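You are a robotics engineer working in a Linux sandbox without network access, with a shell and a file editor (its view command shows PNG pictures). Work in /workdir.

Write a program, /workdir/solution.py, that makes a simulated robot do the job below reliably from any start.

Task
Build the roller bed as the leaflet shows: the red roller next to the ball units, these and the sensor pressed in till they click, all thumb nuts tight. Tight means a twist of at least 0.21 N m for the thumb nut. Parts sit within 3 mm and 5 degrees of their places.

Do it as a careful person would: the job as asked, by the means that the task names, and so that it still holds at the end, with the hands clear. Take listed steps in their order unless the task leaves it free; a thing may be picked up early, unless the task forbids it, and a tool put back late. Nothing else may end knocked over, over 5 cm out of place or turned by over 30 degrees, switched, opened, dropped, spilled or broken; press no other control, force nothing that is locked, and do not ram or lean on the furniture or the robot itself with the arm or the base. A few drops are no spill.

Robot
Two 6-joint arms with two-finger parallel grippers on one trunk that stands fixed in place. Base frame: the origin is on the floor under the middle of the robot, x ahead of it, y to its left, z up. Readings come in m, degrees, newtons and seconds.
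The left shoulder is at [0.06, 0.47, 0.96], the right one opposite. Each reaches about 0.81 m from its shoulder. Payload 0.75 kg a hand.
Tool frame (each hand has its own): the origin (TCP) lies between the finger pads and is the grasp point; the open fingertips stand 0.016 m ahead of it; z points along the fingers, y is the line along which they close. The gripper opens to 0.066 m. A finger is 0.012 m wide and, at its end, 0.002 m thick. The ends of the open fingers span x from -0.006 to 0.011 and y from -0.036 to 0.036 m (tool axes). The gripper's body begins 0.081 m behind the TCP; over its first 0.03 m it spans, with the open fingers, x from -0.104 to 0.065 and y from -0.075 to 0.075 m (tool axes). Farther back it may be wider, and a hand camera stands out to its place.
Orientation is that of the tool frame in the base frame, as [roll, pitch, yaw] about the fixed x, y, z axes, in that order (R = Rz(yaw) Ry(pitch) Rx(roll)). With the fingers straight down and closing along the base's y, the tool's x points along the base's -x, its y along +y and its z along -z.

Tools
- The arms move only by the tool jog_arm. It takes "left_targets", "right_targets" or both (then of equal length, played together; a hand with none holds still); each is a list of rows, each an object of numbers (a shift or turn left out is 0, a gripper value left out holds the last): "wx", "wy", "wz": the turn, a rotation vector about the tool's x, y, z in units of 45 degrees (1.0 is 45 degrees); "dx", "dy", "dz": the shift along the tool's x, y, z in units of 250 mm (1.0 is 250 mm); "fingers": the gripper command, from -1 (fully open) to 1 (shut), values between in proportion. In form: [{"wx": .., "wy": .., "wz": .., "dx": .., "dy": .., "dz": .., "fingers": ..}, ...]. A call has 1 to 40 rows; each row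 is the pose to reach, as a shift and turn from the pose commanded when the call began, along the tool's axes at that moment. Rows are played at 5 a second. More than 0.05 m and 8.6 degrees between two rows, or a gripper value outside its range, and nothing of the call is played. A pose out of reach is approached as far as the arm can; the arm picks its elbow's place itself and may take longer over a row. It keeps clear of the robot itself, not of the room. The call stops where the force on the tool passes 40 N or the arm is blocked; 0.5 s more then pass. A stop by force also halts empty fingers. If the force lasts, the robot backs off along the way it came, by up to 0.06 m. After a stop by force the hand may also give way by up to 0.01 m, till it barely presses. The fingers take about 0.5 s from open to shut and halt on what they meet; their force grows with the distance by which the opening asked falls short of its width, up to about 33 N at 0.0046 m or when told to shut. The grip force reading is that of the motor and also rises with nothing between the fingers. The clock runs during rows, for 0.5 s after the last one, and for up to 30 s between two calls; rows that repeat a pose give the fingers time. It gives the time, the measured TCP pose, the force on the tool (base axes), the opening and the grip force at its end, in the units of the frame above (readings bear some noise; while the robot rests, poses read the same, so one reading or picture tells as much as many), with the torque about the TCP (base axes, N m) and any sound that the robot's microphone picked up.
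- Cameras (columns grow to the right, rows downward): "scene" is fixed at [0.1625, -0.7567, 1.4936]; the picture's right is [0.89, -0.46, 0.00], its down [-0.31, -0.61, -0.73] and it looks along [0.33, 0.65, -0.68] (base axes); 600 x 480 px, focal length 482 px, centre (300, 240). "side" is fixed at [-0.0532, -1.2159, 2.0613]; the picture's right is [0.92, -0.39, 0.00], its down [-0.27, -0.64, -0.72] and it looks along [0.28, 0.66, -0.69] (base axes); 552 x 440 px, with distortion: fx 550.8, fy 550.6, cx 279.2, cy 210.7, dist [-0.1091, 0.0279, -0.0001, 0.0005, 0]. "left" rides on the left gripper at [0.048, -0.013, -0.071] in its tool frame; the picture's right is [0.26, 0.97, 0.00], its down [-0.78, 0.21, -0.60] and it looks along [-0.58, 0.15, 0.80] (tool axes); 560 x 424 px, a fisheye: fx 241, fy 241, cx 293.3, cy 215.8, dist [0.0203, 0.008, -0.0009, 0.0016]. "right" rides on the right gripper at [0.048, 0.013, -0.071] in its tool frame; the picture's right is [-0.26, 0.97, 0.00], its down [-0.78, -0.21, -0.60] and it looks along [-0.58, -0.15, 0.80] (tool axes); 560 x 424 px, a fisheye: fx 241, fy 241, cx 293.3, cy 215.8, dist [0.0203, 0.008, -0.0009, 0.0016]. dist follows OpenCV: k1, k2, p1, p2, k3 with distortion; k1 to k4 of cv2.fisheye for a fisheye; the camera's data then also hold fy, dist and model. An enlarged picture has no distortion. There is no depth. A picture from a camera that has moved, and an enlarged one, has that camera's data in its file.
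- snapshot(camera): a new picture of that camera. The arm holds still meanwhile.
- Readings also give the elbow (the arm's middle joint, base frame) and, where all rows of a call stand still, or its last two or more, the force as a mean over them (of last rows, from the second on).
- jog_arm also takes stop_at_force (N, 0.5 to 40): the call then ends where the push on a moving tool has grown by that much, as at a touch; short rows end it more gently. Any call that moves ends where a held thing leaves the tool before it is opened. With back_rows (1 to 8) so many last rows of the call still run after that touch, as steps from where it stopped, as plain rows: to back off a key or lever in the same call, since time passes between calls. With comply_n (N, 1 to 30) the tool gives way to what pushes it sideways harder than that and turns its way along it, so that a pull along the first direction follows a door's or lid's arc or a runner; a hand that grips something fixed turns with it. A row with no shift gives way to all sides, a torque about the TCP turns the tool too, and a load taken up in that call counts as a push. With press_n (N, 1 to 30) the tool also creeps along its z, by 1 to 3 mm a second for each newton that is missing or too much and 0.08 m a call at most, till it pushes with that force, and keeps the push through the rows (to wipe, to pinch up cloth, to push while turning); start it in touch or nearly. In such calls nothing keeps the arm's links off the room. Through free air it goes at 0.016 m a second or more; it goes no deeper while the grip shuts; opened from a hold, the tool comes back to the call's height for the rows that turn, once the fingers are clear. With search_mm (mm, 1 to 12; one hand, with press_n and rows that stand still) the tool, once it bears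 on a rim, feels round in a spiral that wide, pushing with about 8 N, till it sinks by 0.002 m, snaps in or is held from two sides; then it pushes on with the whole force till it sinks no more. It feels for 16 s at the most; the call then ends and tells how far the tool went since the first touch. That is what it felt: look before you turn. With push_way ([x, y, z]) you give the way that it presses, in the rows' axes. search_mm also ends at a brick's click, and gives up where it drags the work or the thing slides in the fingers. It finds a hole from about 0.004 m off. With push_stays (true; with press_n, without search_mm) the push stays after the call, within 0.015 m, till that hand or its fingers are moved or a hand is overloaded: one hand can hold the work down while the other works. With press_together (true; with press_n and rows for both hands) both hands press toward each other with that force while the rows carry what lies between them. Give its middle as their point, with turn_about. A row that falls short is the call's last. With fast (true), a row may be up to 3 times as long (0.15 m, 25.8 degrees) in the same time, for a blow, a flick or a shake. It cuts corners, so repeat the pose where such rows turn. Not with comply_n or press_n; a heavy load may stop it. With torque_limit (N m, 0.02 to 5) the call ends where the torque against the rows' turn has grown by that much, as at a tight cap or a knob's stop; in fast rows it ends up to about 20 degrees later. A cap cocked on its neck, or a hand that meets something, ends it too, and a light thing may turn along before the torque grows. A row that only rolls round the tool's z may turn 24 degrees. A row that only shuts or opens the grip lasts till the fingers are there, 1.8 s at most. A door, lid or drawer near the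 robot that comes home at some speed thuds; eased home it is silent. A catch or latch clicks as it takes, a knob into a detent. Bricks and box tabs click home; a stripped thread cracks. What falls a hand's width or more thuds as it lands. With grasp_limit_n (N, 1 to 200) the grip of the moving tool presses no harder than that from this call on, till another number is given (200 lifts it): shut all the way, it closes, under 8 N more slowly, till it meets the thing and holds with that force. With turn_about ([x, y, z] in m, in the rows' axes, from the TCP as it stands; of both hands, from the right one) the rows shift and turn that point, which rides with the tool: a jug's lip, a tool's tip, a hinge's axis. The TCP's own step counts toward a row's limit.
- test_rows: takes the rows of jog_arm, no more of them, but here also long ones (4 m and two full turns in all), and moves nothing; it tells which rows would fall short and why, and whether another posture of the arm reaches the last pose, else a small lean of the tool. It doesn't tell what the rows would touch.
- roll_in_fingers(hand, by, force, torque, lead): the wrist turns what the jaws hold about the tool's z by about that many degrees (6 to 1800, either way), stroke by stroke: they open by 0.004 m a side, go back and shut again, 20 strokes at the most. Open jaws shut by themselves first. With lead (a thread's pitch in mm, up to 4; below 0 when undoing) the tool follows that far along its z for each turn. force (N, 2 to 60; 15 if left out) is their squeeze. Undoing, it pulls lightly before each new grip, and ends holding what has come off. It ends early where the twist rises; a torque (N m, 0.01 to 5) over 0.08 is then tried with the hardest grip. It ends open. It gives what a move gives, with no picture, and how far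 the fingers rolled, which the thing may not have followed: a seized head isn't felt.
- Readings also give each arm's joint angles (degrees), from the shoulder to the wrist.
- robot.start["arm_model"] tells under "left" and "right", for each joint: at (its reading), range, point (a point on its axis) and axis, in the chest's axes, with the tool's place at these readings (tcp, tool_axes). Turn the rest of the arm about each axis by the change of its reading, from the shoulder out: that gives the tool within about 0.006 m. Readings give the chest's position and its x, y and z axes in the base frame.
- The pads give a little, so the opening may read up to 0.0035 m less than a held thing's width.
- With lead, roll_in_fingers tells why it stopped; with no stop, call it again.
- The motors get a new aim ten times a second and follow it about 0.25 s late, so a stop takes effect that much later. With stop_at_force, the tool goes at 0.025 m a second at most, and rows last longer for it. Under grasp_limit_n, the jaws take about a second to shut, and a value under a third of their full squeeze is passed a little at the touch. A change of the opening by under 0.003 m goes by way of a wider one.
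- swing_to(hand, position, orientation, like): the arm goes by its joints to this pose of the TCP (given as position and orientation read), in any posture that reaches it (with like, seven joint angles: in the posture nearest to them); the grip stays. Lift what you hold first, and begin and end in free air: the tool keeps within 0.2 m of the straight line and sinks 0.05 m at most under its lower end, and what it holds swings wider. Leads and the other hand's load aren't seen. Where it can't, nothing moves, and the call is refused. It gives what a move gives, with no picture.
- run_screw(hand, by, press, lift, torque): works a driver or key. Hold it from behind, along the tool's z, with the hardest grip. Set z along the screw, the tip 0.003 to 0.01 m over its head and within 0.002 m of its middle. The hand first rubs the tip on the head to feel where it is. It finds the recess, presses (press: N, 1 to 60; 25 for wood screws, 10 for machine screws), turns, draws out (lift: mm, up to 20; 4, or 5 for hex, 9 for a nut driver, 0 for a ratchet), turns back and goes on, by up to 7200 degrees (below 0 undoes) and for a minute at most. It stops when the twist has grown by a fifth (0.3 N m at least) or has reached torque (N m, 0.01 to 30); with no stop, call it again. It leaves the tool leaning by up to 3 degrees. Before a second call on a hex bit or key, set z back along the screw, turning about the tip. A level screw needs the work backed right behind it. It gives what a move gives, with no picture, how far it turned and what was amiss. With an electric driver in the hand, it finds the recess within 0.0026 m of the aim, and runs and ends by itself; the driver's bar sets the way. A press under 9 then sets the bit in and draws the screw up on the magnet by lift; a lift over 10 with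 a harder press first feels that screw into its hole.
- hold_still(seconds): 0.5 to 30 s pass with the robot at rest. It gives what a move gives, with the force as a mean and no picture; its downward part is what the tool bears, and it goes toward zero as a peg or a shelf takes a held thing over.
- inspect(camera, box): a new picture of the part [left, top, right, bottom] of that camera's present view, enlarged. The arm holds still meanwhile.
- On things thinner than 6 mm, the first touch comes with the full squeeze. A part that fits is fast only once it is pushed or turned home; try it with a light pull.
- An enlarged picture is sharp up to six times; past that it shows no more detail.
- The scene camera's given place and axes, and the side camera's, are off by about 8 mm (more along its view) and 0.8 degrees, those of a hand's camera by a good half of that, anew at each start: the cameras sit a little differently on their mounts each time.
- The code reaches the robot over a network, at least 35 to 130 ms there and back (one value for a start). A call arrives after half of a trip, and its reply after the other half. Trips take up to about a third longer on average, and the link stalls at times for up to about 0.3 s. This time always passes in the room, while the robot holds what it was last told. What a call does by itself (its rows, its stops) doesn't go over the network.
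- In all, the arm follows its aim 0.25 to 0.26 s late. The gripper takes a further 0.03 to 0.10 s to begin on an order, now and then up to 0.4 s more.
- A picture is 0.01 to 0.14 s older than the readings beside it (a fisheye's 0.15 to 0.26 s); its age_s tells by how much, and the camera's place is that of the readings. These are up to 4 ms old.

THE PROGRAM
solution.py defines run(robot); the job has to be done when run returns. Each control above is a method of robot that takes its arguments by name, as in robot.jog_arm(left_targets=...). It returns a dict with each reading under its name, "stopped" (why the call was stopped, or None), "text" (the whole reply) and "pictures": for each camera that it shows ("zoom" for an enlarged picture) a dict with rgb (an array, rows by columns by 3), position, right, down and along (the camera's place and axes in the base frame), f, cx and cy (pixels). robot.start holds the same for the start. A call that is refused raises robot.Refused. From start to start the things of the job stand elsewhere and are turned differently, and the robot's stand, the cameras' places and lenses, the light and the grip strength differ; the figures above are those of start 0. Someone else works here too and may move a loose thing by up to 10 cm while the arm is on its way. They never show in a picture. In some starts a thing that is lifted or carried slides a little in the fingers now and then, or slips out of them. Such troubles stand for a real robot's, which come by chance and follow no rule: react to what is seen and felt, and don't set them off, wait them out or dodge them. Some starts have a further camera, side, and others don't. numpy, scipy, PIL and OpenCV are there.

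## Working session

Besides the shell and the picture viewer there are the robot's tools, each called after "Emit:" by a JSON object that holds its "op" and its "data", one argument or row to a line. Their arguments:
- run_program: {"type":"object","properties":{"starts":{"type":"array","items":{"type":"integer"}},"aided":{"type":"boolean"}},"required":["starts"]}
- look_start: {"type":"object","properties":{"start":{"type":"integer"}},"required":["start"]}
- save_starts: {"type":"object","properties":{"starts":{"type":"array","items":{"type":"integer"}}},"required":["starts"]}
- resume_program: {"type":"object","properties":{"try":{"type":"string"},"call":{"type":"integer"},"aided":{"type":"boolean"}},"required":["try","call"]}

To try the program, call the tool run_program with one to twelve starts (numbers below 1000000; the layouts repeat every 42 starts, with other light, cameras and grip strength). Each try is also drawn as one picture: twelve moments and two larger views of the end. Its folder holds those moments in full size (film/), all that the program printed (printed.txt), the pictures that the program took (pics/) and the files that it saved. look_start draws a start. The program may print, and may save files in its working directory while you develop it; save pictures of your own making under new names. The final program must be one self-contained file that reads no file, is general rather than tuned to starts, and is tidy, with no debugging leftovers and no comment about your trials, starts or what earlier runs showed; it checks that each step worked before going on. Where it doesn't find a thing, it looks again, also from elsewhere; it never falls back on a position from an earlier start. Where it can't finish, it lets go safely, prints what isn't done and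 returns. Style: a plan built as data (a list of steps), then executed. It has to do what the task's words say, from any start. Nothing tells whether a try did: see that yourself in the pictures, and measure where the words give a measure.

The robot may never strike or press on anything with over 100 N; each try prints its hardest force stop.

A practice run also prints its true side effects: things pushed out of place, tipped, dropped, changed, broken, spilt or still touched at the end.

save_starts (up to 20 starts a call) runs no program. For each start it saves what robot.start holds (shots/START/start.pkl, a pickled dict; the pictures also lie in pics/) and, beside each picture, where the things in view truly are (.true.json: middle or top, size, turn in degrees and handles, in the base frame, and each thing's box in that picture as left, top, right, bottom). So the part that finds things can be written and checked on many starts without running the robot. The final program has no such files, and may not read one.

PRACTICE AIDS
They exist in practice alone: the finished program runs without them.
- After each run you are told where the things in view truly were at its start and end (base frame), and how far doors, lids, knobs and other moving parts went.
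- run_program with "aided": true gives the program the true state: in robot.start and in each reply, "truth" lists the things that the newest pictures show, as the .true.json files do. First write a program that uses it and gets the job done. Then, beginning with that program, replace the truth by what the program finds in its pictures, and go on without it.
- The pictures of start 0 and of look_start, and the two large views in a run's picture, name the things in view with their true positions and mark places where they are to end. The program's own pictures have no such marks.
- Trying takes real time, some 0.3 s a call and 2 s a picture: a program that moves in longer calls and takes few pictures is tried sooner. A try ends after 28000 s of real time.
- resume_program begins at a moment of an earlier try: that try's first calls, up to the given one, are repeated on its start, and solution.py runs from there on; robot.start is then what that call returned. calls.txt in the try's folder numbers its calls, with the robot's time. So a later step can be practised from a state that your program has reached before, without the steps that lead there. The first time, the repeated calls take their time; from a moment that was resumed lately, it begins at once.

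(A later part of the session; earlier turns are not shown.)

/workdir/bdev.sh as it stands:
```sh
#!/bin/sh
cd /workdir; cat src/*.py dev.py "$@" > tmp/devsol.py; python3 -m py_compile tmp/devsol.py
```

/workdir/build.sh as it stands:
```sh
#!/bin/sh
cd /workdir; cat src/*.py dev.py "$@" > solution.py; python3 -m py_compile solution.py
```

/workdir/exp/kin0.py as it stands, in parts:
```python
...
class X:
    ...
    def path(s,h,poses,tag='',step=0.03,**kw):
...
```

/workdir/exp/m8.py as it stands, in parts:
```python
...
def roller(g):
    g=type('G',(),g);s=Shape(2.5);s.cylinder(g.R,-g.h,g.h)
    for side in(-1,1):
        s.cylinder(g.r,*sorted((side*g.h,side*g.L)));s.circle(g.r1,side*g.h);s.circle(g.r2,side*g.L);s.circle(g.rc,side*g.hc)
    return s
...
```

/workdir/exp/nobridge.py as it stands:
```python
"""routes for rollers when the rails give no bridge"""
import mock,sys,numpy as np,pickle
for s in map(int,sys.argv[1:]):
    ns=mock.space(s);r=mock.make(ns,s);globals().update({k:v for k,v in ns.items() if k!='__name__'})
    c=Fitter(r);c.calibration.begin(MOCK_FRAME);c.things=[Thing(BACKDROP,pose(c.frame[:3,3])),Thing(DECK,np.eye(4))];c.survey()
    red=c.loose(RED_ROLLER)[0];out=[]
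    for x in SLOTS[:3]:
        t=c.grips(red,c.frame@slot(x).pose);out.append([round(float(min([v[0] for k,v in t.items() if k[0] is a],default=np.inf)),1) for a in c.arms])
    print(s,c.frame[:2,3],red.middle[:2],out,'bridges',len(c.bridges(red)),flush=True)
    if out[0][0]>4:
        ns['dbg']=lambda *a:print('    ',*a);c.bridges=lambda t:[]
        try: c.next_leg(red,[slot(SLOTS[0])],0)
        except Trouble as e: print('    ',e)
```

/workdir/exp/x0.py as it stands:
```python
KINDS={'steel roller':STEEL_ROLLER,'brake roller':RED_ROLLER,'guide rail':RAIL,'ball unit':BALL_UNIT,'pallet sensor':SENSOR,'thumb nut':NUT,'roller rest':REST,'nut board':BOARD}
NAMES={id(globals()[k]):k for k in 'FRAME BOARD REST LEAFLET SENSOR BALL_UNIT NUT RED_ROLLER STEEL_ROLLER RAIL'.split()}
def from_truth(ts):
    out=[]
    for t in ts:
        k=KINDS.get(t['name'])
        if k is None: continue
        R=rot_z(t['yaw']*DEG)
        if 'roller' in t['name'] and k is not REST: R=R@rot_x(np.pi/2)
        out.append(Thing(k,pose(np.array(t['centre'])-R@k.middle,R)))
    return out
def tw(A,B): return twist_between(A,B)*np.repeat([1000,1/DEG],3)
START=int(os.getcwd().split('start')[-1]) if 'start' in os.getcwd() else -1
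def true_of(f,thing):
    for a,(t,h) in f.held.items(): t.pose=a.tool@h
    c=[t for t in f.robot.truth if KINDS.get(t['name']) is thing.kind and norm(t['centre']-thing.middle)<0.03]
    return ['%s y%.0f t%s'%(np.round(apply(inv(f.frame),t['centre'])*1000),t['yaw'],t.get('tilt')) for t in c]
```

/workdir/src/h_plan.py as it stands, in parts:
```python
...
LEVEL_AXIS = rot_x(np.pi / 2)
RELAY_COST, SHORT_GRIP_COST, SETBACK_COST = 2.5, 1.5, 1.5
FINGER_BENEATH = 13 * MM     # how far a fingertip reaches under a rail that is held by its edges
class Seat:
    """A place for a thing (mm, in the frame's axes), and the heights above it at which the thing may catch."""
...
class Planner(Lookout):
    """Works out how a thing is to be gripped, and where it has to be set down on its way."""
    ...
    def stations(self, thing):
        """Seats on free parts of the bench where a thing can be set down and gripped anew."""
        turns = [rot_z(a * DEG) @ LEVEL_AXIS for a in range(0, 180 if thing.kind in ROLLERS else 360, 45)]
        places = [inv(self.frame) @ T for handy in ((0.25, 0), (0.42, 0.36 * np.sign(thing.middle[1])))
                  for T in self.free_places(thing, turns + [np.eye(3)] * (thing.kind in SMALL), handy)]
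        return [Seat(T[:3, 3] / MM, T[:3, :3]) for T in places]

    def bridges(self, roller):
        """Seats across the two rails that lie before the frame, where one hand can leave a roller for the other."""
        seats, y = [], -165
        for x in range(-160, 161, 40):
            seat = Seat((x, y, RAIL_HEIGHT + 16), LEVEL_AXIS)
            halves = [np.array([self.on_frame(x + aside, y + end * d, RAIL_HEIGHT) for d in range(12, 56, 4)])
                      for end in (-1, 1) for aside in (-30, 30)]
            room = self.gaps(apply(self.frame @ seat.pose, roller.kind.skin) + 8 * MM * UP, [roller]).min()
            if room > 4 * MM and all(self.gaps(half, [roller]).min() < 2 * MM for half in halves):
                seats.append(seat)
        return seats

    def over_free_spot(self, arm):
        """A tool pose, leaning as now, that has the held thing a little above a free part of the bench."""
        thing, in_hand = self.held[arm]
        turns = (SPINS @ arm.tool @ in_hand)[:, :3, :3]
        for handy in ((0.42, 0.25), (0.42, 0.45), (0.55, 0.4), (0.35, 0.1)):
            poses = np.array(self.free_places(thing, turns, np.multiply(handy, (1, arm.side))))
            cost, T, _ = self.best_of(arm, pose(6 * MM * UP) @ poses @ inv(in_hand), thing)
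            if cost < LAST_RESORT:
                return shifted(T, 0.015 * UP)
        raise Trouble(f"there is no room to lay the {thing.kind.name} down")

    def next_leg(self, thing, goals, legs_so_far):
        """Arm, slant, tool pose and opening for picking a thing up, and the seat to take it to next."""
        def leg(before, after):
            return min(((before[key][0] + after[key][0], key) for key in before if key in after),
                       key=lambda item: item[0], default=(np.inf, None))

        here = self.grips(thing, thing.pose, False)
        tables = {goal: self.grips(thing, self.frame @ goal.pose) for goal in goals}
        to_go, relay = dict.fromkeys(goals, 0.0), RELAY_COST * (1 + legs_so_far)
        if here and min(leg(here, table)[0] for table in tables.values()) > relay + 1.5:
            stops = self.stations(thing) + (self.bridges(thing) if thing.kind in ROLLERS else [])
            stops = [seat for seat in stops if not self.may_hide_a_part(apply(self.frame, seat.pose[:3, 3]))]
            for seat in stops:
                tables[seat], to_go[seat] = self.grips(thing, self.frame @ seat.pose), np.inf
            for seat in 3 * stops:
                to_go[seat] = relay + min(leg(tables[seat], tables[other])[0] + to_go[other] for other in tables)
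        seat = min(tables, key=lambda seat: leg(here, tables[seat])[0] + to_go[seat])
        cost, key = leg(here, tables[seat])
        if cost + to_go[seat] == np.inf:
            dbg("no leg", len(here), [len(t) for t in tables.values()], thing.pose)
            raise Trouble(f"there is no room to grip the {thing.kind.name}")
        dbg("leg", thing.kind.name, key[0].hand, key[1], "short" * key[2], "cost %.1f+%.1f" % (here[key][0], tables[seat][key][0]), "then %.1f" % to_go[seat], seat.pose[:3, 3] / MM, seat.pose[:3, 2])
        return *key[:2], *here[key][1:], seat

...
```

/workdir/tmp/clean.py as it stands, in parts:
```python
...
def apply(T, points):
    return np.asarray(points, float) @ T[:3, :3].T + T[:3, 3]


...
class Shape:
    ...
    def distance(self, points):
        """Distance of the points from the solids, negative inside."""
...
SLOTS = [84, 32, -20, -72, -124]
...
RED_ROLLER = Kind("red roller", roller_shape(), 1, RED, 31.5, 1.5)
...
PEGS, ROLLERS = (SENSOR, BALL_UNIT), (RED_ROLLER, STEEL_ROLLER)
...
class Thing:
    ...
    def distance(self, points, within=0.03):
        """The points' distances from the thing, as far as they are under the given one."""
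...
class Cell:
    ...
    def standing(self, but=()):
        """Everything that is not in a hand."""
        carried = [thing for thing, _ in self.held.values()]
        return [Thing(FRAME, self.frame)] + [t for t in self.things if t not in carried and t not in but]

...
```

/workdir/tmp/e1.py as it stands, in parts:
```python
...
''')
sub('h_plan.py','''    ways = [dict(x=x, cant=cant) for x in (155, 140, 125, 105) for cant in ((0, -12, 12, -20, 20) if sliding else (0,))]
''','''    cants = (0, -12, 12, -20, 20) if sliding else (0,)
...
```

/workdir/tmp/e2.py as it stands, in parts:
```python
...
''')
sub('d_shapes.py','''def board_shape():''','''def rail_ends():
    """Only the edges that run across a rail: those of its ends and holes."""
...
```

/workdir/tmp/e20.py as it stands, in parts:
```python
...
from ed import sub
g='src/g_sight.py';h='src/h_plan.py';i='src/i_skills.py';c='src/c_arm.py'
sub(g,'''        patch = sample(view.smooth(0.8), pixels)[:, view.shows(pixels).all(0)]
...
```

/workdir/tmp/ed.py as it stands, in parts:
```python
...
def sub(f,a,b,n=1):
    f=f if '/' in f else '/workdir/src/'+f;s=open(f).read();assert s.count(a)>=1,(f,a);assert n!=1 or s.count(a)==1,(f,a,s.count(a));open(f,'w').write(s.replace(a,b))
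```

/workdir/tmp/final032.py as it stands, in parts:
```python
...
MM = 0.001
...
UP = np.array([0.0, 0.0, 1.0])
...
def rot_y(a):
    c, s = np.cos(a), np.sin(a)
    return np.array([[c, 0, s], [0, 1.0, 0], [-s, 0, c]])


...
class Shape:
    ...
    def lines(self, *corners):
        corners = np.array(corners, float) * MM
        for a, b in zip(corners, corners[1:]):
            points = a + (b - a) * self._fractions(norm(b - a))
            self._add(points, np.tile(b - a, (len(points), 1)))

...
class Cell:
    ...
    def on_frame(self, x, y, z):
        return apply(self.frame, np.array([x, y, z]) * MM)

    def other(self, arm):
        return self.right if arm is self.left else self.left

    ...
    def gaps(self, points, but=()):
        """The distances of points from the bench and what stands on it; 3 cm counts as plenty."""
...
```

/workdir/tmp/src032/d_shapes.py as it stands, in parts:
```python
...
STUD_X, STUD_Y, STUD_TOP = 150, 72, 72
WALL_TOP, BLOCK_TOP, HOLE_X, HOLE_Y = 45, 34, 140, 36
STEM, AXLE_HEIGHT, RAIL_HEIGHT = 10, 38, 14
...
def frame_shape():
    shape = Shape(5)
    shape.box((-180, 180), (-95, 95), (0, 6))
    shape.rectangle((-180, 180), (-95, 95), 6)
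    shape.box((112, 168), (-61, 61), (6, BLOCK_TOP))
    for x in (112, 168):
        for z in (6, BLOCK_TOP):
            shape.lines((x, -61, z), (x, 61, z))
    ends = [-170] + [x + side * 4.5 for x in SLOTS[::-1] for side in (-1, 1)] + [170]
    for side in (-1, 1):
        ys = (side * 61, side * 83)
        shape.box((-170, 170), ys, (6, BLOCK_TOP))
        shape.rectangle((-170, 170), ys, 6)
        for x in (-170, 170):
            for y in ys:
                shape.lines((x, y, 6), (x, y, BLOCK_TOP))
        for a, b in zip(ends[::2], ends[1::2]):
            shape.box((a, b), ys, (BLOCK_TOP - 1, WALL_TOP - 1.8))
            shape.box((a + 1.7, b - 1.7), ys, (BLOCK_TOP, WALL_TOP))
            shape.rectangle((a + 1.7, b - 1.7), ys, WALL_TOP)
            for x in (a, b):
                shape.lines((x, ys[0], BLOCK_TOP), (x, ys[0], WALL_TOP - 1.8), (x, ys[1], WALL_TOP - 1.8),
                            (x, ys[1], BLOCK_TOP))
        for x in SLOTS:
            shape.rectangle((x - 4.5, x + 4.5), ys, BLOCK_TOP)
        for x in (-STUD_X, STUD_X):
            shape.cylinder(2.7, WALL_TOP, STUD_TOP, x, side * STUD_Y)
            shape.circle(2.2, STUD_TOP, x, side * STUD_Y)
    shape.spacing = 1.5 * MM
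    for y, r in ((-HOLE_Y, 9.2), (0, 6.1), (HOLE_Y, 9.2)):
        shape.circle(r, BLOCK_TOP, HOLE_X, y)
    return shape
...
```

```bash
cd /workdir && ./py - <<'E'
import sys;sys.path.insert(0,'tmp')
from ed import sub
sub('h_plan.py','RELAY_COST, SHORT_GRIP_COST, SETBACK_COST = 2.5, 1.5, 1.5','RELAY_COST, SLOT_RELAY_COST, SHORT_GRIP_COST, SETBACK_COST = 2.5, 5, 1.5, 1.5')
sub('h_plan.py','''    def over_free_spot(self, arm):''','''    def free_slots(self, roller):
        """Empty slots of the frame, which serve for the same where the rails do not."""
        parts = [thing for thing in self.standing([roller]) if thing.kind.width]
        return [seat for seat in map(slot, SLOTS)
                if all(part.distance(apply(self.frame @ seat.pose, roller.kind.skin)).min() > 0.01 for part in parts)]

    def over_free_spot(self, arm):''')
sub('h_plan.py','''            stops = self.stations(thing) + (self.bridges(thing) if thing.kind in ROLLERS else [])
''','''            stops = self.stations(thing)
            if thing.kind in ROLLERS:
                stops += self.bridges(thing) + self.free_slots(thing)
''')
sub('h_plan.py','''                to_go[seat] = relay + min(leg(tables[seat], tables[other])[0] + to_go[other] for other in tables)
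''','''                onward = min(leg(tables[seat], tables[other])[0] + to_go[other] for other in tables)
                to_go[seat] = relay + SLOT_RELAY_COST * bool(seat.ledges) + onward
''')
E
./bdev.sh exp/x0.py; sed -i 's/SLOTS\[:3\]/SLOTS/' exp/nobridge.py
export OMP_NUM_THREADS=1; (timeout 500 ./py exp/nobridge.py 1 10 14 22 25 28 > tmp/m1.txt 2>&1 &); time timeout 500 ./py exp/nobridge.py 27 35 36 37 38 39; sleep 5; cat tmp/m1.txt
```

```text
27 [ 0.62 -0.08] [0.56 0.25] [[inf, 1.3], [inf, 0.8], [inf, 1.7], [6.6, 4.3], [2.4, inf]] bridges 6
     leg red roller left 120 short cost 4.5+6.6 then 14.7 [-72.   0.  38.] [ 0. -1.  0.]
35 [ 0.43 -0.08] [0.35 0.28] [[inf, 0.9], [2.0, 0.2], [0.8, 0.2], [0.4, 0.4], [2.4, 2.2]] bridges 5
     leg red roller left -105  cost 0.2+0.6 then 8.8 [-72.   0.  38.] [ 0. -1.  0.]
36 [ 0.47 -0.13] [0.38 0.24] [[inf, 0.9], [inf, 0.2], [3.4, 0.2], [1.4, 0.3], [2.2, 1.3]] bridges 6
     leg red roller left 90  cost 1.0+0.4 then 4.6 [-267.71 -188.3    16.  ] [1.   0.01 0.  ]
37 [ 0.57 -0.02] [0.43 0.29] [[inf, 1.3], [5.3, 0.8], [2.0, 1.8], [0.9, 4.8], [0.5, inf]] bridges 3
     leg red roller left -115  cost 0.6+2.2 then 10.8 [-20.   0.  38.] [ 0. -1.  0.]
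38 [ 0.58 -0.04] [0.63 0.28] [[inf, 1.2], [67.0, 0.7], [2.9, 1.5], [1.2, 4.0], [0.7, inf]] bridges 5
     leg red roller left 120  cost 2.0+3.1 then 10.4 [-20.   0.  38.] [ 0. -1.  0.]
39 [ 0.57 -0.07] [0.54 0.26] [[inf, 1.1], [inf, 0.4], [5.2, 0.8], [2.0, 1.8], [1.0, 4.9]] bridges 6
     leg red roller left 110  cost 1.7+2.6 then 10.7 [-72.   0.  38.] [ 0. -1.  0.]
1 [ 0.58 -0.03] [0.6  0.29] [[inf, 1.3], [6.8, 0.8], [2.3, 1.7], [1.0, 4.6], [0.5, inf]] bridges 6
     leg red roller left -70  cost 1.9+3.2 then 10.7 [-20.   0.  38.] [ 0. -1.  0.]
10 [ 0.57 -0.09] [0.53 0.22] [[inf, 1.0], [inf, 0.4], [36.5, 0.7], [2.6, 1.6], [1.1, 4.0]] bridges 6
     leg red roller left 90  cost 1.6+0.5 then 7.1 [-242.05 -188.84   16.  ] [-0.72  0.7   0.  ]
14 [0.58 0.02] [0.57 0.39] [[7.0, 1.9], [2.4, 1.8], [1.0, 4.7], [0.5, inf], [0.3, inf]] bridges 5
     leg red roller left -90  cost 1.6+0.5 then 12.2 [-192.05 -182.88   16.  ] [-0.7   0.71  0.  ]
22 [ 0.52 -0.07] [0.46 0.24] [[inf, 0.9], [37.3, 0.3], [2.2, 0.4], [1.5, 1.0], [3.0, 3.3]] bridges 5
     leg red roller left 85  cost 1.6+0.4 then 10.5 [-287.24 -181.51   16.  ] [ 1.   -0.01  0.  ]
25 [ 0.52 -0.03] [0.39 0.31] [[inf, 1.0], [2.4, 0.4], [1.0, 0.7], [0.5, 1.7], [0.3, 4.8]] bridges 5
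     leg red roller left -110  cost 2.0+1.1 then 9.4 [-20.   0.  38.] [ 0. -1.  0.]
28 [ 0.57 -0.03] [0.52 0.31] [[inf, 1.2], [6.7, 0.8], [2.2, 1.7], [0.9, 4.5], [0.5, inf]] bridges 7
     leg red roller left 70  cost 2.1+3.2 then 10.6 [-20.   0.  38.] [ 0. -1.  0.]
real	1m24.954s
user	1m24.394s
sys	0m0.111s
```

```bash
cd /workdir && cat > exp/x5.py <<'E'

Planner.bridges=lambda c,t:[]
_plan=make_plan
make_plan=lambda:[s for s in _plan() if s.seat is None or s.kind is RED_ROLLER]
E
./build.sh exp/x0.py exp/x5.py
```

```text
(no output)
```

Emit:
{"op": "run_program", "data": {
  "starts": [35,37,27,39]
}}

```text
start 35: the program ran to its end; ended at 340 s after 151 calls; force stops 0; side effects: none; picture: runs/034_start35/film.png
truly, at the start (base frame, m): steel roller middle [0.523, 0.407, 0.756], turned 88.0 degrees; steel roller middle [0.429, 0.311, 0.761], turned -99.0 degrees; steel roller middle [0.413, 0.212, 0.761], turned -99.0 degrees; steel roller middle [0.424, 0.085, 0.762], turned 137.0 degrees; brake roller middle [0.343, 0.276, 0.76], turned 81.0 degrees; guide rail middle [0.22, -0.02, 0.747], turned -95.0 degrees; guide rail middle [0.289, 0.032, 0.747], turned -87.0 degrees; ball unit middle [0.522, -0.32, 0.755], turned 8.0 degrees; ball unit middle [0.395, -0.545, 0.752], turned 70.0 degrees; pallet sensor middle [0.42, -0.4, 0.758], turned -90.0 degrees; thumb nut middle [0.29, -0.302, 0.749], turned -105.0 degrees; thumb nut middle [0.363, -0.342, 0.764], turned 131.0 degrees; thumb nut middle [0.3, -0.415, 0.749], turned -158.0 degrees; thumb nut middle [0.292, -0.545, 0.749], turned 150.0 degrees; roller rest middle [0.421, 0.262, 0.745], turned -99.0 degrees; nut board middle [0.385, -0.4, 0.748], turned -90.0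 degrees
truly, at the end (base frame, m): steel roller middle [0.523, 0.407, 0.756], turned 88.0 degrees; steel roller middle [0.429, 0.311, 0.761], turned -99.0 degrees; steel roller middle [0.413, 0.213, 0.761], turned -99.0 degrees; steel roller middle [0.289, 0.435, 0.756], turned 90.0 degrees; brake roller middle [0.425, -0.164, 0.778], turned -90.0 degrees; guide rail middle [0.22, -0.02, 0.747], turned -95.0 degrees; guide rail middle [0.289, 0.032, 0.747], turned -87.0 degrees; ball unit middle [0.522, -0.32, 0.755], turned 8.0 degrees; ball unit middle [0.395, -0.545, 0.752], turned 70.0 degrees; pallet sensor middle [0.42, -0.4, 0.758], turned -90.0 degrees; thumb nut middle [0.29, -0.302, 0.749], turned -105.0 degrees; thumb nut middle [0.363, -0.342, 0.764], turned 131.0 degrees; thumb nut middle [0.3, -0.415, 0.749], turned -158.0 degrees; thumb nut middle [0.292, -0.545, 0.749], turned 150.0 degrees; nut board middle [0.385, -0.4, 0.748], turned -90.0 degrees; roller rest middle [0.421, 0.262, 0.745], turned -99.0 degrees
The roller bed is built.

start 37: the program ran to its end; ended at 381 s after 182 calls; force stops 2, the hardest at 40 N; side effects: none; picture: runs/034_start37/film.png
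truly, at the start (base frame, m): steel roller middle [0.561, 0.469, 0.759], turned 26.0 degrees; steel roller middle [0.574, 0.36, 0.761], turned -97.0 degrees; steel roller middle [0.562, 0.261, 0.761], turned -97.0 degrees; steel roller middle [0.555, 0.211, 0.761], turned -97.0 degrees; brake roller middle [0.431, 0.284, 0.756], turned 3.0 degrees; guide rail middle [0.357, -0.082, 0.747], turned -82.0 degrees; guide rail middle [0.432, -0.031, 0.747], turned -85.0 degrees; ball unit middle [0.68, -0.267, 0.755], turned -16.0 degrees; ball unit middle [0.738, -0.35, 0.755], turned -144.0 degrees; pallet sensor middle [0.57, -0.35, 0.758], turned -90.0 degrees; thumb nut middle [0.545, -0.235, 0.754], turned 177.0 degrees; thumb nut middle [0.496, -0.285, 0.764], turned 80.0 degrees; thumb nut middle [0.472, -0.386, 0.764], turned -108.0 degrees; thumb nut middle [0.527, -0.423, 0.764], turned 73.0 degrees; nut board middle [0.535, -0.35, 0.748], turned -90.0 degrees
truly, at the end (base frame, m): steel roller middle [0.561, 0.469, 0.759], turned 26.0 degrees; steel roller middle [0.574, 0.36, 0.761], turned -97.0 degrees; steel roller middle [0.562, 0.261, 0.761], turned -97.0 degrees; steel roller middle [0.555, 0.211, 0.761], turned -97.0 degrees; brake roller middle [0.575, -0.114, 0.778], turned -90.0 degrees; guide rail middle [0.357, -0.082, 0.747], turned -82.0 degrees; guide rail middle [0.432, -0.031, 0.747], turned -85.0 degrees; ball unit middle [0.68, -0.267, 0.755], turned -16.0 degrees; ball unit middle [0.738, -0.35, 0.755], turned -144.0 degrees; pallet sensor middle [0.57, -0.35, 0.758], turned -90.0 degrees; thumb nut middle [0.545, -0.235, 0.754], turned 177.0 degrees; thumb nut middle [0.496, -0.285, 0.764], turned 80.0 degrees; thumb nut middle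 [0.472, -0.386, 0.764], turned -108.0 degrees; thumb nut middle [0.527, -0.423, 0.764], turned 73.0 degrees; nut board middle [0.535, -0.35, 0.748], turned -90.0 degrees; roller rest middle [0.568, 0.31, 0.745], turned -97.0 degrees
lay in the red roller: stopped in row 6 (right hand): the force on the tool passed its limit at 40 N (the readings are from after the stop); the commanded pose is now the measured one
The roller bed is built.

start 27: the program ran to its end; ended at 747 s after 304 calls; force stops 20, the hardest at 43 N; side effects: none; picture: runs/034_start27/film.png
truly, at the start (base frame, m): steel roller middle [0.594, 0.463, 0.756], turned -149.0 degrees; steel roller middle [0.553, 0.299, 0.761], turned -86.0 degrees; steel roller middle [0.559, 0.199, 0.761], turned -86.0 degrees; steel roller middle [0.562, 0.149, 0.761], turned -86.0 degrees; brake roller middle [0.556, 0.249, 0.761], turned -86.0 degrees; guide rail middle [0.444, -0.076, 0.747], turned -90.0 degrees; guide rail middle [0.498, -0.058, 0.747], turned -88.0 degrees; ball unit middle [0.659, -0.31, 0.76], turned -76.0 degrees; ball unit middle [0.562, -0.562, 0.755], turned -21.0 degrees; pallet sensor middle [0.673, -0.369, 0.758], turned -76.0 degrees; thumb nut middle [0.53, -0.274, 0.754], turned 1.0 degrees; thumb nut middle [0.606, -0.42, 0.764], turned -161.0 degrees; thumb nut middle [0.469, -0.46, 0.749], turned 49.0 degrees; thumb nut middle [0.625, -0.486, 0.764], turned 23.0 degrees; roller rest middle [0.556, 0.249, 0.745], turned -86.0 degrees
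truly, at the end (base frame, m): steel roller middle [0.594, 0.463, 0.756], turned -149.0 degrees; steel roller middle [0.553, 0.299, 0.761], turned -86.0 degrees; steel roller middle [0.559, 0.199, 0.761], turned -86.0 degrees; steel roller middle [0.562, 0.149, 0.761], turned -86.0 degrees; brake roller middle [0.625, -0.007, 0.778], turned 90.0 degrees; guide rail middle [0.444, -0.076, 0.747], turned -90.0 degrees; guide rail middle [0.498, -0.058, 0.747], turned -88.0 degrees; ball unit middle [0.659, -0.31, 0.76], turned -76.0 degrees; ball unit middle [0.562, -0.562, 0.755], turned -21.0 degrees; pallet sensor middle [0.673, -0.369, 0.758], turned -76.0 degrees; thumb nut middle [0.53, -0.274, 0.754], turned 1.0 degrees; thumb nut middle [0.606, -0.42, 0.764], turned -161.0 degrees; thumb nut middle [0.469, -0.46, 0.749], turned 49.0 degrees; thumb nut middle [0.625, -0.486, 0.764], turned 23.0 degrees
lay in the red roller: stopped in row 3 (right hand): the force on the tool passed its limit at 40 N (the readings are from after the stop); the commanded pose is now the measured one
lay in the red roller: stopped in row 4 (right hand): the force on the tool passed its limit at 41 N (the readings are from after the stop); the commanded pose is now the measured one
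lay in the red roller: stopped in row 3 (right hand): the force on the tool passed its limit at 40 N (the readings are from after the stop); the commanded pose is now the measured one
lay in the red roller: stopped in row 3 (right hand): the force on the tool passed its limit at 40 N (the readings are from after the stop); the commanded pose is now the measured one
lay in the red roller: stopped in row 4 (right hand): the force on the tool passed its limit at 40 N (the readings are from after the stop); the commanded pose is now the measured one
lay in the red roller: stopped in row 6 (right hand): the force on the tool passed its limit at 40 N (the readings are from after the stop); the commanded pose is now the measured one
lay in the red roller: stopped in row 3 (right hand): the force on the tool passed its limit at 40 N (the readings are from after the stop); the commanded pose is now the measured one
lay in the red roller: stopped in row 3 (right hand): the force on the tool passed its limit at 40 N (the readings are from after the stop); the commanded pose is now the measured one
lay in the red roller: stopped in row 3 (right hand): the force on the tool passed its limit at 40 N (the readings are from after the stop); the commanded pose is now the measured one
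lay in the red roller: stopped in row 6 (right hand): the force on the tool passed its limit at 40 N (the readings are from after the stop); the commanded pose is now the measured one
Not done: lay in the red roller

start 39: the program ran to its end; ended at 337 s after 156 calls; force stops 2, the hardest at 40 N; side effects: none; picture: runs/034_start39/film.png
truly, at the start (base frame, m): steel roller middle [0.536, 0.356, 0.761], turned -88.0 degrees; steel roller middle [0.401, 0.301, 0.756], turned -164.0 degrees; steel roller middle [0.541, 0.206, 0.761], turned -88.0 degrees; steel roller middle [0.543, 0.156, 0.761], turned -88.0 degrees; brake roller middle [0.539, 0.256, 0.761], turned -88.0 degrees; guide rail middle [0.373, -0.042, 0.747], turned 82.0 degrees; guide rail middle [0.452, -0.065, 0.747], turned -86.0 degrees; ball unit middle [0.683, -0.281, 0.755], turned -89.0 degrees; ball unit middle [0.626, -0.557, 0.755], turned 81.0 degrees; pallet sensor middle [0.674, -0.381, 0.753], turned 179.0 degrees; thumb nut middle [0.564, -0.283, 0.754], turned 159.0 degrees; thumb nut middle [0.547, -0.418, 0.764], turned -138.0 degrees; thumb nut middle [0.467, -0.416, 0.764], turned -105.0 degrees; thumb nut middle [0.488, -0.525, 0.749], turned -137.0 degrees; nut board middle [0.508, -0.399, 0.748], turned -105.0 degrees; roller rest middle [0.539, 0.256, 0.745], turned -88.0 degrees
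truly, at the end (base frame, m): steel roller middle [0.536, 0.356, 0.761], turned -88.0 degrees; steel roller middle [0.401, 0.301, 0.756], turned -164.0 degrees; steel roller middle [0.541, 0.206, 0.761], turned -88.0 degrees; steel roller middle [0.543, 0.156, 0.761], turned -88.0 degrees; brake roller middle [0.575, -0.164, 0.778], turned -90.0 degrees; guide rail middle [0.373, -0.042, 0.747], turned 82.0 degrees; guide rail middle [0.452, -0.065, 0.747], turned -86.0 degrees; ball unit middle [0.683, -0.281, 0.755], turned -89.0 degrees; ball unit middle [0.626, -0.557, 0.755], turned 81.0 degrees; pallet sensor middle [0.674, -0.381, 0.753], turned 179.0 degrees; thumb nut middle [0.564, -0.283, 0.754], turned 159.0 degrees; thumb nut middle [0.547, -0.418, 0.764], turned -138.0 degrees; thumb nut middle [0.467, -0.416, 0.764], turned -105.0 degrees; thumb nut middle [0.488, -0.525, 0.749], turned -137.0 degrees; nut board middle [0.508, -0.399, 0.748], turned -105.0 degrees; roller rest middle [0.539, 0.256, 0.745], turned -88.0 degrees
lay in the red roller: stopped in row 5 (right hand): the force on the tool passed its limit at 40 N (the readings are from after the stop); the commanded pose is now the measured one
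The roller bed is built.
```

```bash
cd /workdir; for s in 37 27; do echo == $s; sed -n '/STEP lay in the red/,$p' runs/034_start$s/log.txt | cut -c1-190 | head -75; done
```

```text
== 37
[79 144 58] STEP lay in the red roller
[82 179 59] study red roller 0.84 0.97 1.00 [-0.87 -0.27 -5.64] [-0.07  1.   -0.01]
[83 179 71] leg red roller left -115  cost 0.7+2.2 then 10.9 [-20.   0.  38.] [ 0. -1.  0.]
[85 196 71] close left red roller 0.90 n 190 [ 0.87 -0.3  -2.81 -0.07 -0.   -0.08]
[90 204 71] at grip [-0.02  0.82  0.54]
[91 206 71] shut [30.8]
[94 209 71] in hand left red roller 0.86 n 158 [ 0.05 -0.21  0.32  0.24  0.02  0.03]
[97 216 71] sight left doubt 1.7 score 0.80 n 399 [4.]
[98 216 71] in hand left red roller 0.85 n 158 [-0.19 -0.   -0.    0.   -0.07  0.06]
[112 236 71] hover [ 0.62 -0.23  0.  ] []
[113 239 71] lowered [-1.4   1.25 -8.39] [-10.3  10.6  -0.9]
[114 241 71] pushed [ 1.02  0.1  -0.19] [  9.4 -10.7  -1.3]
[115 242 71] down [ 0.79  0.17 -0.33] [ 6.3 -6.8 -4. ]
[121 261 72] study red roller 0.81 0.91 1.00 [-0.58  1.21 -1.5 ] [1.   0.01 0.03]
[122 261 72] sight right doubt 1.5 score 0.71 n 1137 [0.]
[122 261 74] leg red roller right 115  cost 2.0+1.3 then 0.0 [84.  0. 38.] [ 0. -1.  0.]
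[124 267 75] close right red roller 0.69 n 146 [-1.87 -1.    0.38 -0.02  1.22  0.43]
[134 282 75] at grip [-0.9   0.23 -1.12]
[135 283 75] shut [30.8]
[136 285 75] STOPPED jog_arm stopped in row 6 (right hand): the force on the tool passed its limit at 40 N (the readings are from after the stop); the commanded pose is now the measured one
[136 285 75] TROUBLE stopped in row 6 (right hand): the force on the tool passed its limit at 40 N (the readings are from after the stop); the commanded pose is now the measured one
[137 286 75] STOPPED jog_arm stopped in row 3 (right hand): the force on the tool passed its limit at 40 N (the readings are from after the stop); the commanded pose is now the measured one
[144 302 82] stock red roller 0.61 [582.98   0.08 764.34] 0.06
[144 302 82] STEP lay in the red roller
[146 313 88] study red roller 0.87 0.93 0.91 [-10.42  -0.18   8.84] [1.   0.03 0.03]
[147 313 88] sight left doubt 1.5 score 0.72 n 970 [86.]
[147 313 90] leg red roller right 115  cost 2.0+1.3 then 0.0 [84.  0. 38.] [ 0. -1.  0.]
[150 331 91] close right red roller 0.72 n 147 [-1.42  0.26  2.14 -0.02  1.07 -0.6 ]
[158 344 91] at grip [-1.8   0.17 -4.32]
[159 345 91] shut [30.8]
[162 348 91] in hand right red roller 0.49 n 176 [ 2.37 -1.11  2.95  0.    0.21 -0.02]
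[162 348 91] wider 0.50 [ 2.36 -1.12  2.95  0.04  0.22 -0.01] 
[165 354 91] sight right doubt 1.6 score 0.82 n 326 [3.]
[166 354 92] in hand right red roller 0.54 n 175 [ 0.05 -0.03 -0.06 -0.    0.12 -0.07]
[166 354 92] wider 0.54 [ 0.05 -0.03 -0.06 -0.02  0.12 -0.07] 
[174 365 92] hover [ 0.44 -0.34  0.12] []
[175 368 92] lowered [-0.21  0.24 -1.55] [-0.1  0.1 -2.3]
[176 370 92] down [0.02 0.09 0.55] [-6.4 -4.4  0.1]
[180 377 92] sight right doubt 1.5 score 0.73 n 1003 [6.]
[181 377 93] seated? red roller 0.69 [-0.67  0.87 -0.77] 0.4
== 27
[79 145 61] STEP lay in the red roller
[82 182 62] study red roller 0.80 0.98 1.00 [-0.78  0.22  1.04] [1.   0.06 0.  ]
[83 182 71] leg red roller left 120 short cost 4.6+6.7 then 14.7 [-72.   0.  38.] [ 0. -1.  0.]
[85 195 71] close left red roller 0.57 n 219 [ 0.33 -0.13 -1.76 -0.01  0.24  0.08]
[88 200 71] at grip [ 0.27 -0.04  0.18]
[89 202 71] shut [30.7]
[92 205 71] in hand left red roller 0.42 n 193 [ 0.41  0.11 -0.08  0.01 -0.23  0.01]
[92 205 72] wider 0.42 [ 0.55  0.13 -0.17  0.03 -0.34 -0.  ] 
[95 212 72] sight left doubt 1.6 score 0.80 n 556 [2.]
[96 212 72] in hand left red roller 0.42 n 193 [ 0.71 -0.37 -0.42 -0.   -0.28  0.32]
[96 212 72] wider 0.45 [ 0.04 -0.06  0.12 -0.02  0.37 -0.2 ] 
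[99 217 72] hover [-0.1  -0.2  -0.82] []
[100 220 72] lowered [-1.   -0.13 -4.78] [-8.6  8.2 -0.7]
[101 222 72] down [-0.82 -0.17 -1.76] [ 4.2 -3.7  0.9]
[106 237 73] study red roller 0.80 0.87 1.00 [-1.09  2.47 -2.85] [ 1.   -0.01  0.02]
[107 237 73] sight right doubt 1.6 score 0.74 n 1027 [9.]
[107 237 81] leg red roller right 115 short cost 4.9+2.6 then 0.0 [84.  0. 38.] [ 0. -1.  0.]
[109 249 81] close right red roller 0.66 n 173 [ 0.74 -2.51  1.49  0.    0.93  0.57]
[115 258 81] at grip [-0.05 -0.54 -0.93]
[116 260 81] shut [31.0]
[118 263 81] STOPPED jog_arm stopped in row 3 (right hand): the force on the tool passed its limit at 40 N (the readings are from after the stop); the commanded pose is now the measured one
[118 263 81] TROUBLE stopped in row 3 (right hand): the force on the tool passed its limit at 40 N (the readings are from after the stop); the commanded pose is now the measured one
[119 264 81] STOPPED jog_arm stopped in row 3 (right hand): the force on the tool passed its limit at 40 N (the readings are from after the stop); the commanded pose is now the measured one
[125 275 91] stock red roller 0.89 [624.39  -7.66 777.85] -0.0
[125 275 91] STEP lay in the red roller
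[127 288 96] study red roller 0.81 0.89 1.00 [ 1.9   1.04 -1.98] [ 1.   -0.    0.01]
[128 288 96] sight right doubt 1.5 score 0.76 n 1029 [4.]
[128 288 105] leg red roller right 125 short cost 4.5+2.9 then 0.0 [84.  0. 38.] [ 0. -1.  0.]
[130 305 105] close right red roller 0.56 n 184 [-0.13 -1.41  2.28  0.    0.1   0.03]
[134 312 105] at grip [-0.39  0.52  0.46]
[135 314 105] shut [30.7]
[137 317 105] STOPPED jog_arm stopped in row 4 (right hand): the force on the tool passed its limit at 41 N (the readings are from after the stop); the commanded pose is now the measured one
[137 317 105] TROUBLE stopped in row 4 (right hand): the force on the tool passed its limit at 41 N (the readings are from after the stop); the commanded pose is now the measured one
[138 318 105] STOPPED jog_arm stopped in row 3 (right hand): the force on the tool passed its limit at 40 N (the readings are from after the stop); the commanded pose is now the measured one
[144 328 115] stock red roller 0.65 [624.4   -8.09 776.11] 0.02
[144 328 115] STEP lay in the red roller
[146 340 121] study red roller 0.81 0.88 1.00 [1.54 1.43 0.37] [ 1. -0.  0.]
[147 340 121] sight right doubt 1.5 score 0.75 n 1033 [5.]
[147 340 129] leg red roller right -115 short cost 5.4+2.9 then 0.0 [84.  0. 38.] [ 0. -1.  0.]
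[149 360 129] close right red roller 0.89 n 178 [-1.18 -0.98  1.58 -0.    0.04  0.01]
[152 366 129] at grip [-0.11  0.86 -0.16]
[153 367 129] shut [31.0]
[155 370 129] STOPPED jog_arm stopped in row 3 (right hand): the force on the tool passed its limit at 40 N (the readings are from after the stop); the commanded pose is now the measured one
[155 370 129] TROUBLE stopped in row 3 (right hand): the force on the tool passed its limit at 40 N (the readings are from after the stop); the commanded pose is now the measured one
[156 371 129] STOPPED jog_arm stopped in row 3 (right hand): the force on the tool passed its limit at 42 N (the readings are from after the stop); the commanded pose is now the measured one
[162 383 136] stock red roller 0.74 [634.26  -0.3  764.45] 0.04
[162 383 136] STEP lay in the red roller
[164 392 143] study red roller 0.80 0.88 1.00 [-8.44 -6.8  12.58] [ 1. -0.  0.]
[165 392 143] sight right doubt 1.5 score 0.76 n 1006 [1.]
[165 392 151] leg red roller right -115 short cost 6.9+2.9 then 0.0 [84.  0. 38.] [ 0. -1.  0.]
[167 414 151] close right red roller 0.89 n 177 [-0.94 -0.86  0.9  -0.    0.09  0.03]
[170 419 152] at grip [ 0.    0.34 -0.84]
[171 420 152] shut [31.0]
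[173 423 152] STOPPED jog_arm stopped in row 3 (right hand): the force on the tool passed its limit at 40 N (the readings are from after the stop); the commanded pose is now the measured one
[173 423 152] TROUBLE stopped in row 3 (right hand): the force on the tool passed its limit at 40 N (the readings are from after the stop); the commanded pose is now the measured one
[174 424 152] STOPPED jog_arm stopped in row 3 (right hand): the force on the tool passed its limit at 40 N (the readings are from after the stop); the commanded pose is now the measured one
[180 436 158] stock red roller 0.87 [624.52  -7.48 778.49] -0.0
[180 436 158] STEP lay in the red roller
[182 447 164] study red roller 0.78 0.88 1.00 [ 1.06  0.83 -1.32] [ 1. -0.  0.]
[183 447 164] sight right doubt 1.5 score 0.75 n 1031 [8.]
[183 447 170] leg red roller right 125 short cost 8.9+2.9 then 0.0 [84.  0. 38.] [ 0. -1.  0.]
[185 462 170] close right red roller 0.58 n 185 [-0.43 -0.75  1.6   0.    0.33  0.02]
[190 470 170] at grip [-0.02  0.44  0.31]
[191 472 170] shut [30.9]
[193 475 170] STOPPED jog_arm stopped in row 4 (right hand): the force on the tool passed its limit at 40 N (the readings are from after the stop); the commanded pose is now the measured one
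[193 475 170] TROUBLE stopped in row 4 (right hand): the force on the tool passed its limit at 40 N (the readings are from after the stop); the commanded pose is now the measured one
[194 476 170] STOPPED jog_arm stopped in row 3 (right hand): the force on the tool passed its limit at 43 N (the readings are from after the stop); the commanded pose is now the measured one
[200 486 177] stock red roller 0.65 [641.36  -7.76 763.02] 0.02
[200 486 177] STEP lay in the red roller
[202 496 184] study red roller 0.84 0.90 1.00 [-17.     1.12  13.99] [1. 0. 0.]
[203 496 184] sight right doubt 1.5 score 0.75 n 999 [1.]
[203 496 192] leg red roller right -115 short cost 11.4+2.9 then 0.0 [84.  0. 38.] [ 0. -1.  0.]
[205 517 192] close right red roller 0.86 n 179 [-0.53 -0.44  1.15 -0.   -0.27 -0.11]
[211 526 193] at grip [-1.32  0.44 -1.66]
[212 528 193] shut [31.0]
```

```bash
cd /workdir && cp tmp/final032.py solution.py && ./py - <<'E'
import sys;sys.path.insert(0,'tmp')
from ed import sub
sub('h_plan.py','RELAY_COST, SLOT_RELAY_COST, SHORT_GRIP_COST, SETBACK_COST = 2.5, 5, 1.5, 1.5','RELAY_COST, SHORT_GRIP_COST, SETBACK_COST = 2.5, 1.5, 1.5')
s=open('src/h_plan.py').read()
a=s.index('    def bridges(');b=s.index('    def over_free_spot(')
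open('src/h_plan.py','w').write(s[:a]+'''    def room_on(self, seat, thing):
        return self.gaps(apply(self.frame @ seat.pose, thing.kind.skin) + 8 * MM * UP, [thing]).min() > 4 * MM

    def bridges(self, roller):
        """Seats across the two rails that lie before the frame, where one hand can leave a roller for the other."""
        seats, y = [], -165
        for x in range(-160, 161, 40):
            seat = Seat((x, y, RAIL_HEIGHT + 16), LEVEL_AXIS)
            halves = [np.array([self.on_frame(x + aside, y + end * d, RAIL_HEIGHT) for d in range(12, 56, 4)])
                      for end in (-1, 1) for aside in (-30, 30)]
            if self.room_on(seat, roller) and all(self.gaps(half, [roller]).min() < 2 * MM for half in halves):
                seats.append(seat)
        return seats

    def berths(self, roller):
        """Seats on the floor of the frame, which serve for the same where the rails do not."""
        seats = [Seat((x, -10, FLOOR + 16), rot_y(np.pi / 2)) for x in range(-120, 31, 30)]
        return [seat for seat in seats if self.room_on(seat, roller)]

'''+s[b:])
sub('h_plan.py','''            stops = self.stations(thing)
            if thing.kind in ROLLERS:
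                stops += self.bridges(thing) + self.free_slots(thing)
''','''            berths = self.berths(thing) if thing.kind in ROLLERS else []
            stops = self.stations(thing) + (self.bridges(thing) if thing.kind in ROLLERS else []) + berths
''')
sub('h_plan.py','relay + SLOT_RELAY_COST * bool(seat.ledges) + onward','relay * (1 + (seat in berths)) + onward')
sub('d_shapes.py','WALL_TOP, BLOCK_TOP, HOLE_X, HOLE_Y = 45, 34, 140, 36','FLOOR, WALL_TOP, BLOCK_TOP, HOLE_X, HOLE_Y = 6, 45, 34, 140, 36')
for a,b in (('(-95, 95), (0, 6))','(-95, 95), (0, FLOOR))'),('(-95, 95), 6)','(-95, 95), FLOOR)'),('(-61, 61), (6, BLOCK','(-61, 61), (FLOOR, BLOCK'),('in (6, BLOCK','in (FLOOR, BLOCK'),('ys, (6, BLOCK','ys, (FLOOR, BLOCK'),('170), ys, 6)','170), ys, FLOOR)'),('lines((x, y, 6)','lines((x, y, FLOOR)')): sub('d_shapes.py',a,b)
E
./bdev.sh exp/x0.py; sed -i 's/for x in SLOTS:/for x in SLOTS[:1]:/' exp/nobridge.py
export OMP_NUM_THREADS=1; (timeout 500 ./py exp/nobridge.py 1 10 14 22 25 28 > tmp/m1.txt 2>&1 &); time timeout 500 ./py exp/nobridge.py 27 35 36 37 38 39; sleep 5; cat tmp/m1.txt
```

```text
27 [ 0.62 -0.08] [0.56 0.25] [[inf, 1.3]] bridges 6
     no leg 36 [56, 58, 58, 58, 58, 58, 58, 58, 58, 8, 0, 0, 4, 24, 38] [[ 0.03 -0.06  1.    0.56]
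 [ 0.    1.    0.06  0.25]
 [-1.   -0.    0.03  0.76]
 [ 0.    0.    0.    1.  ]]
     there is no room to grip the red roller
35 [ 0.43 -0.08] [0.35 0.28] [[inf, 0.9]] bridges 5
     leg red roller left -110  cost 0.3+1.2 then 6.4 [-30. -10.  22.] [1. 0. 0.]
36 [ 0.47 -0.13] [0.38 0.24] [[inf, 0.9]] bridges 6
     leg red roller left 90  cost 1.0+0.4 then 4.6 [-267.71 -188.3    16.  ] [1.   0.01 0.  ]
37 [ 0.57 -0.02] [0.43 0.29] [[inf, 1.3]] bridges 3
     leg red roller left -120 short cost 2.2+3.9 then 12.8 [-30. -10.  22.] [1. 0. 0.]
38 [ 0.58 -0.04] [0.63 0.28] [[inf, 1.2]] bridges 5
     leg red roller left 120 short cost 3.0+34.5 then 11.8 [-30. -10.  22.] [1. 0. 0.]
39 [ 0.57 -0.07] [0.54 0.26] [[inf, 1.1]] bridges 6
     leg red roller left -115 short cost 3.9+5.8 then 11.3 [-60. -10.  22.] [1. 0. 0.]
1 [ 0.58 -0.03] [0.6  0.29] [[inf, 1.3]] bridges 6
     leg red roller left -90  cost 1.5+0.6 then 22.3 [-389.45 -156.37   16.  ] [1. 0. 0.]
10 [ 0.57 -0.09] [0.53 0.22] [[inf, 1.0]] bridges 6
     leg red roller left 90  cost 1.6+0.5 then 7.1 [-242.05 -188.84   16.  ] [-0.72  0.7   0.  ]
14 [0.58 0.02] [0.57 0.39] [[7.0, 1.9]] bridges 5
     leg red roller left -90  cost 1.6+0.5 then 12.2 [-192.05 -182.88   16.  ] [-0.7   0.71  0.  ]
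22 [ 0.52 -0.07] [0.46 0.24] [[inf, 0.9]] bridges 5
     leg red roller left 85  cost 1.6+0.4 then 10.5 [-287.24 -181.51   16.  ] [ 1.   -0.01  0.  ]
25 [ 0.52 -0.03] [0.39 0.31] [[inf, 1.0]] bridges 5
     leg red roller left -110  cost 2.0+1.7 then 7.7 [-30. -10.  22.] [1. 0. 0.]
28 [ 0.57 -0.03] [0.52 0.31] [[inf, 1.2]] bridges 7
     leg red roller left 125 short cost 5.8+4.1 then 12.2 [-30. -10.  22.] [1. 0. 0.]
real	0m52.819s
user	0m52.190s
sys	0m0.100s
```

```bash
cd /workdir && ./build.sh exp/x0.py exp/x5.py
```

```text
(no output)
```

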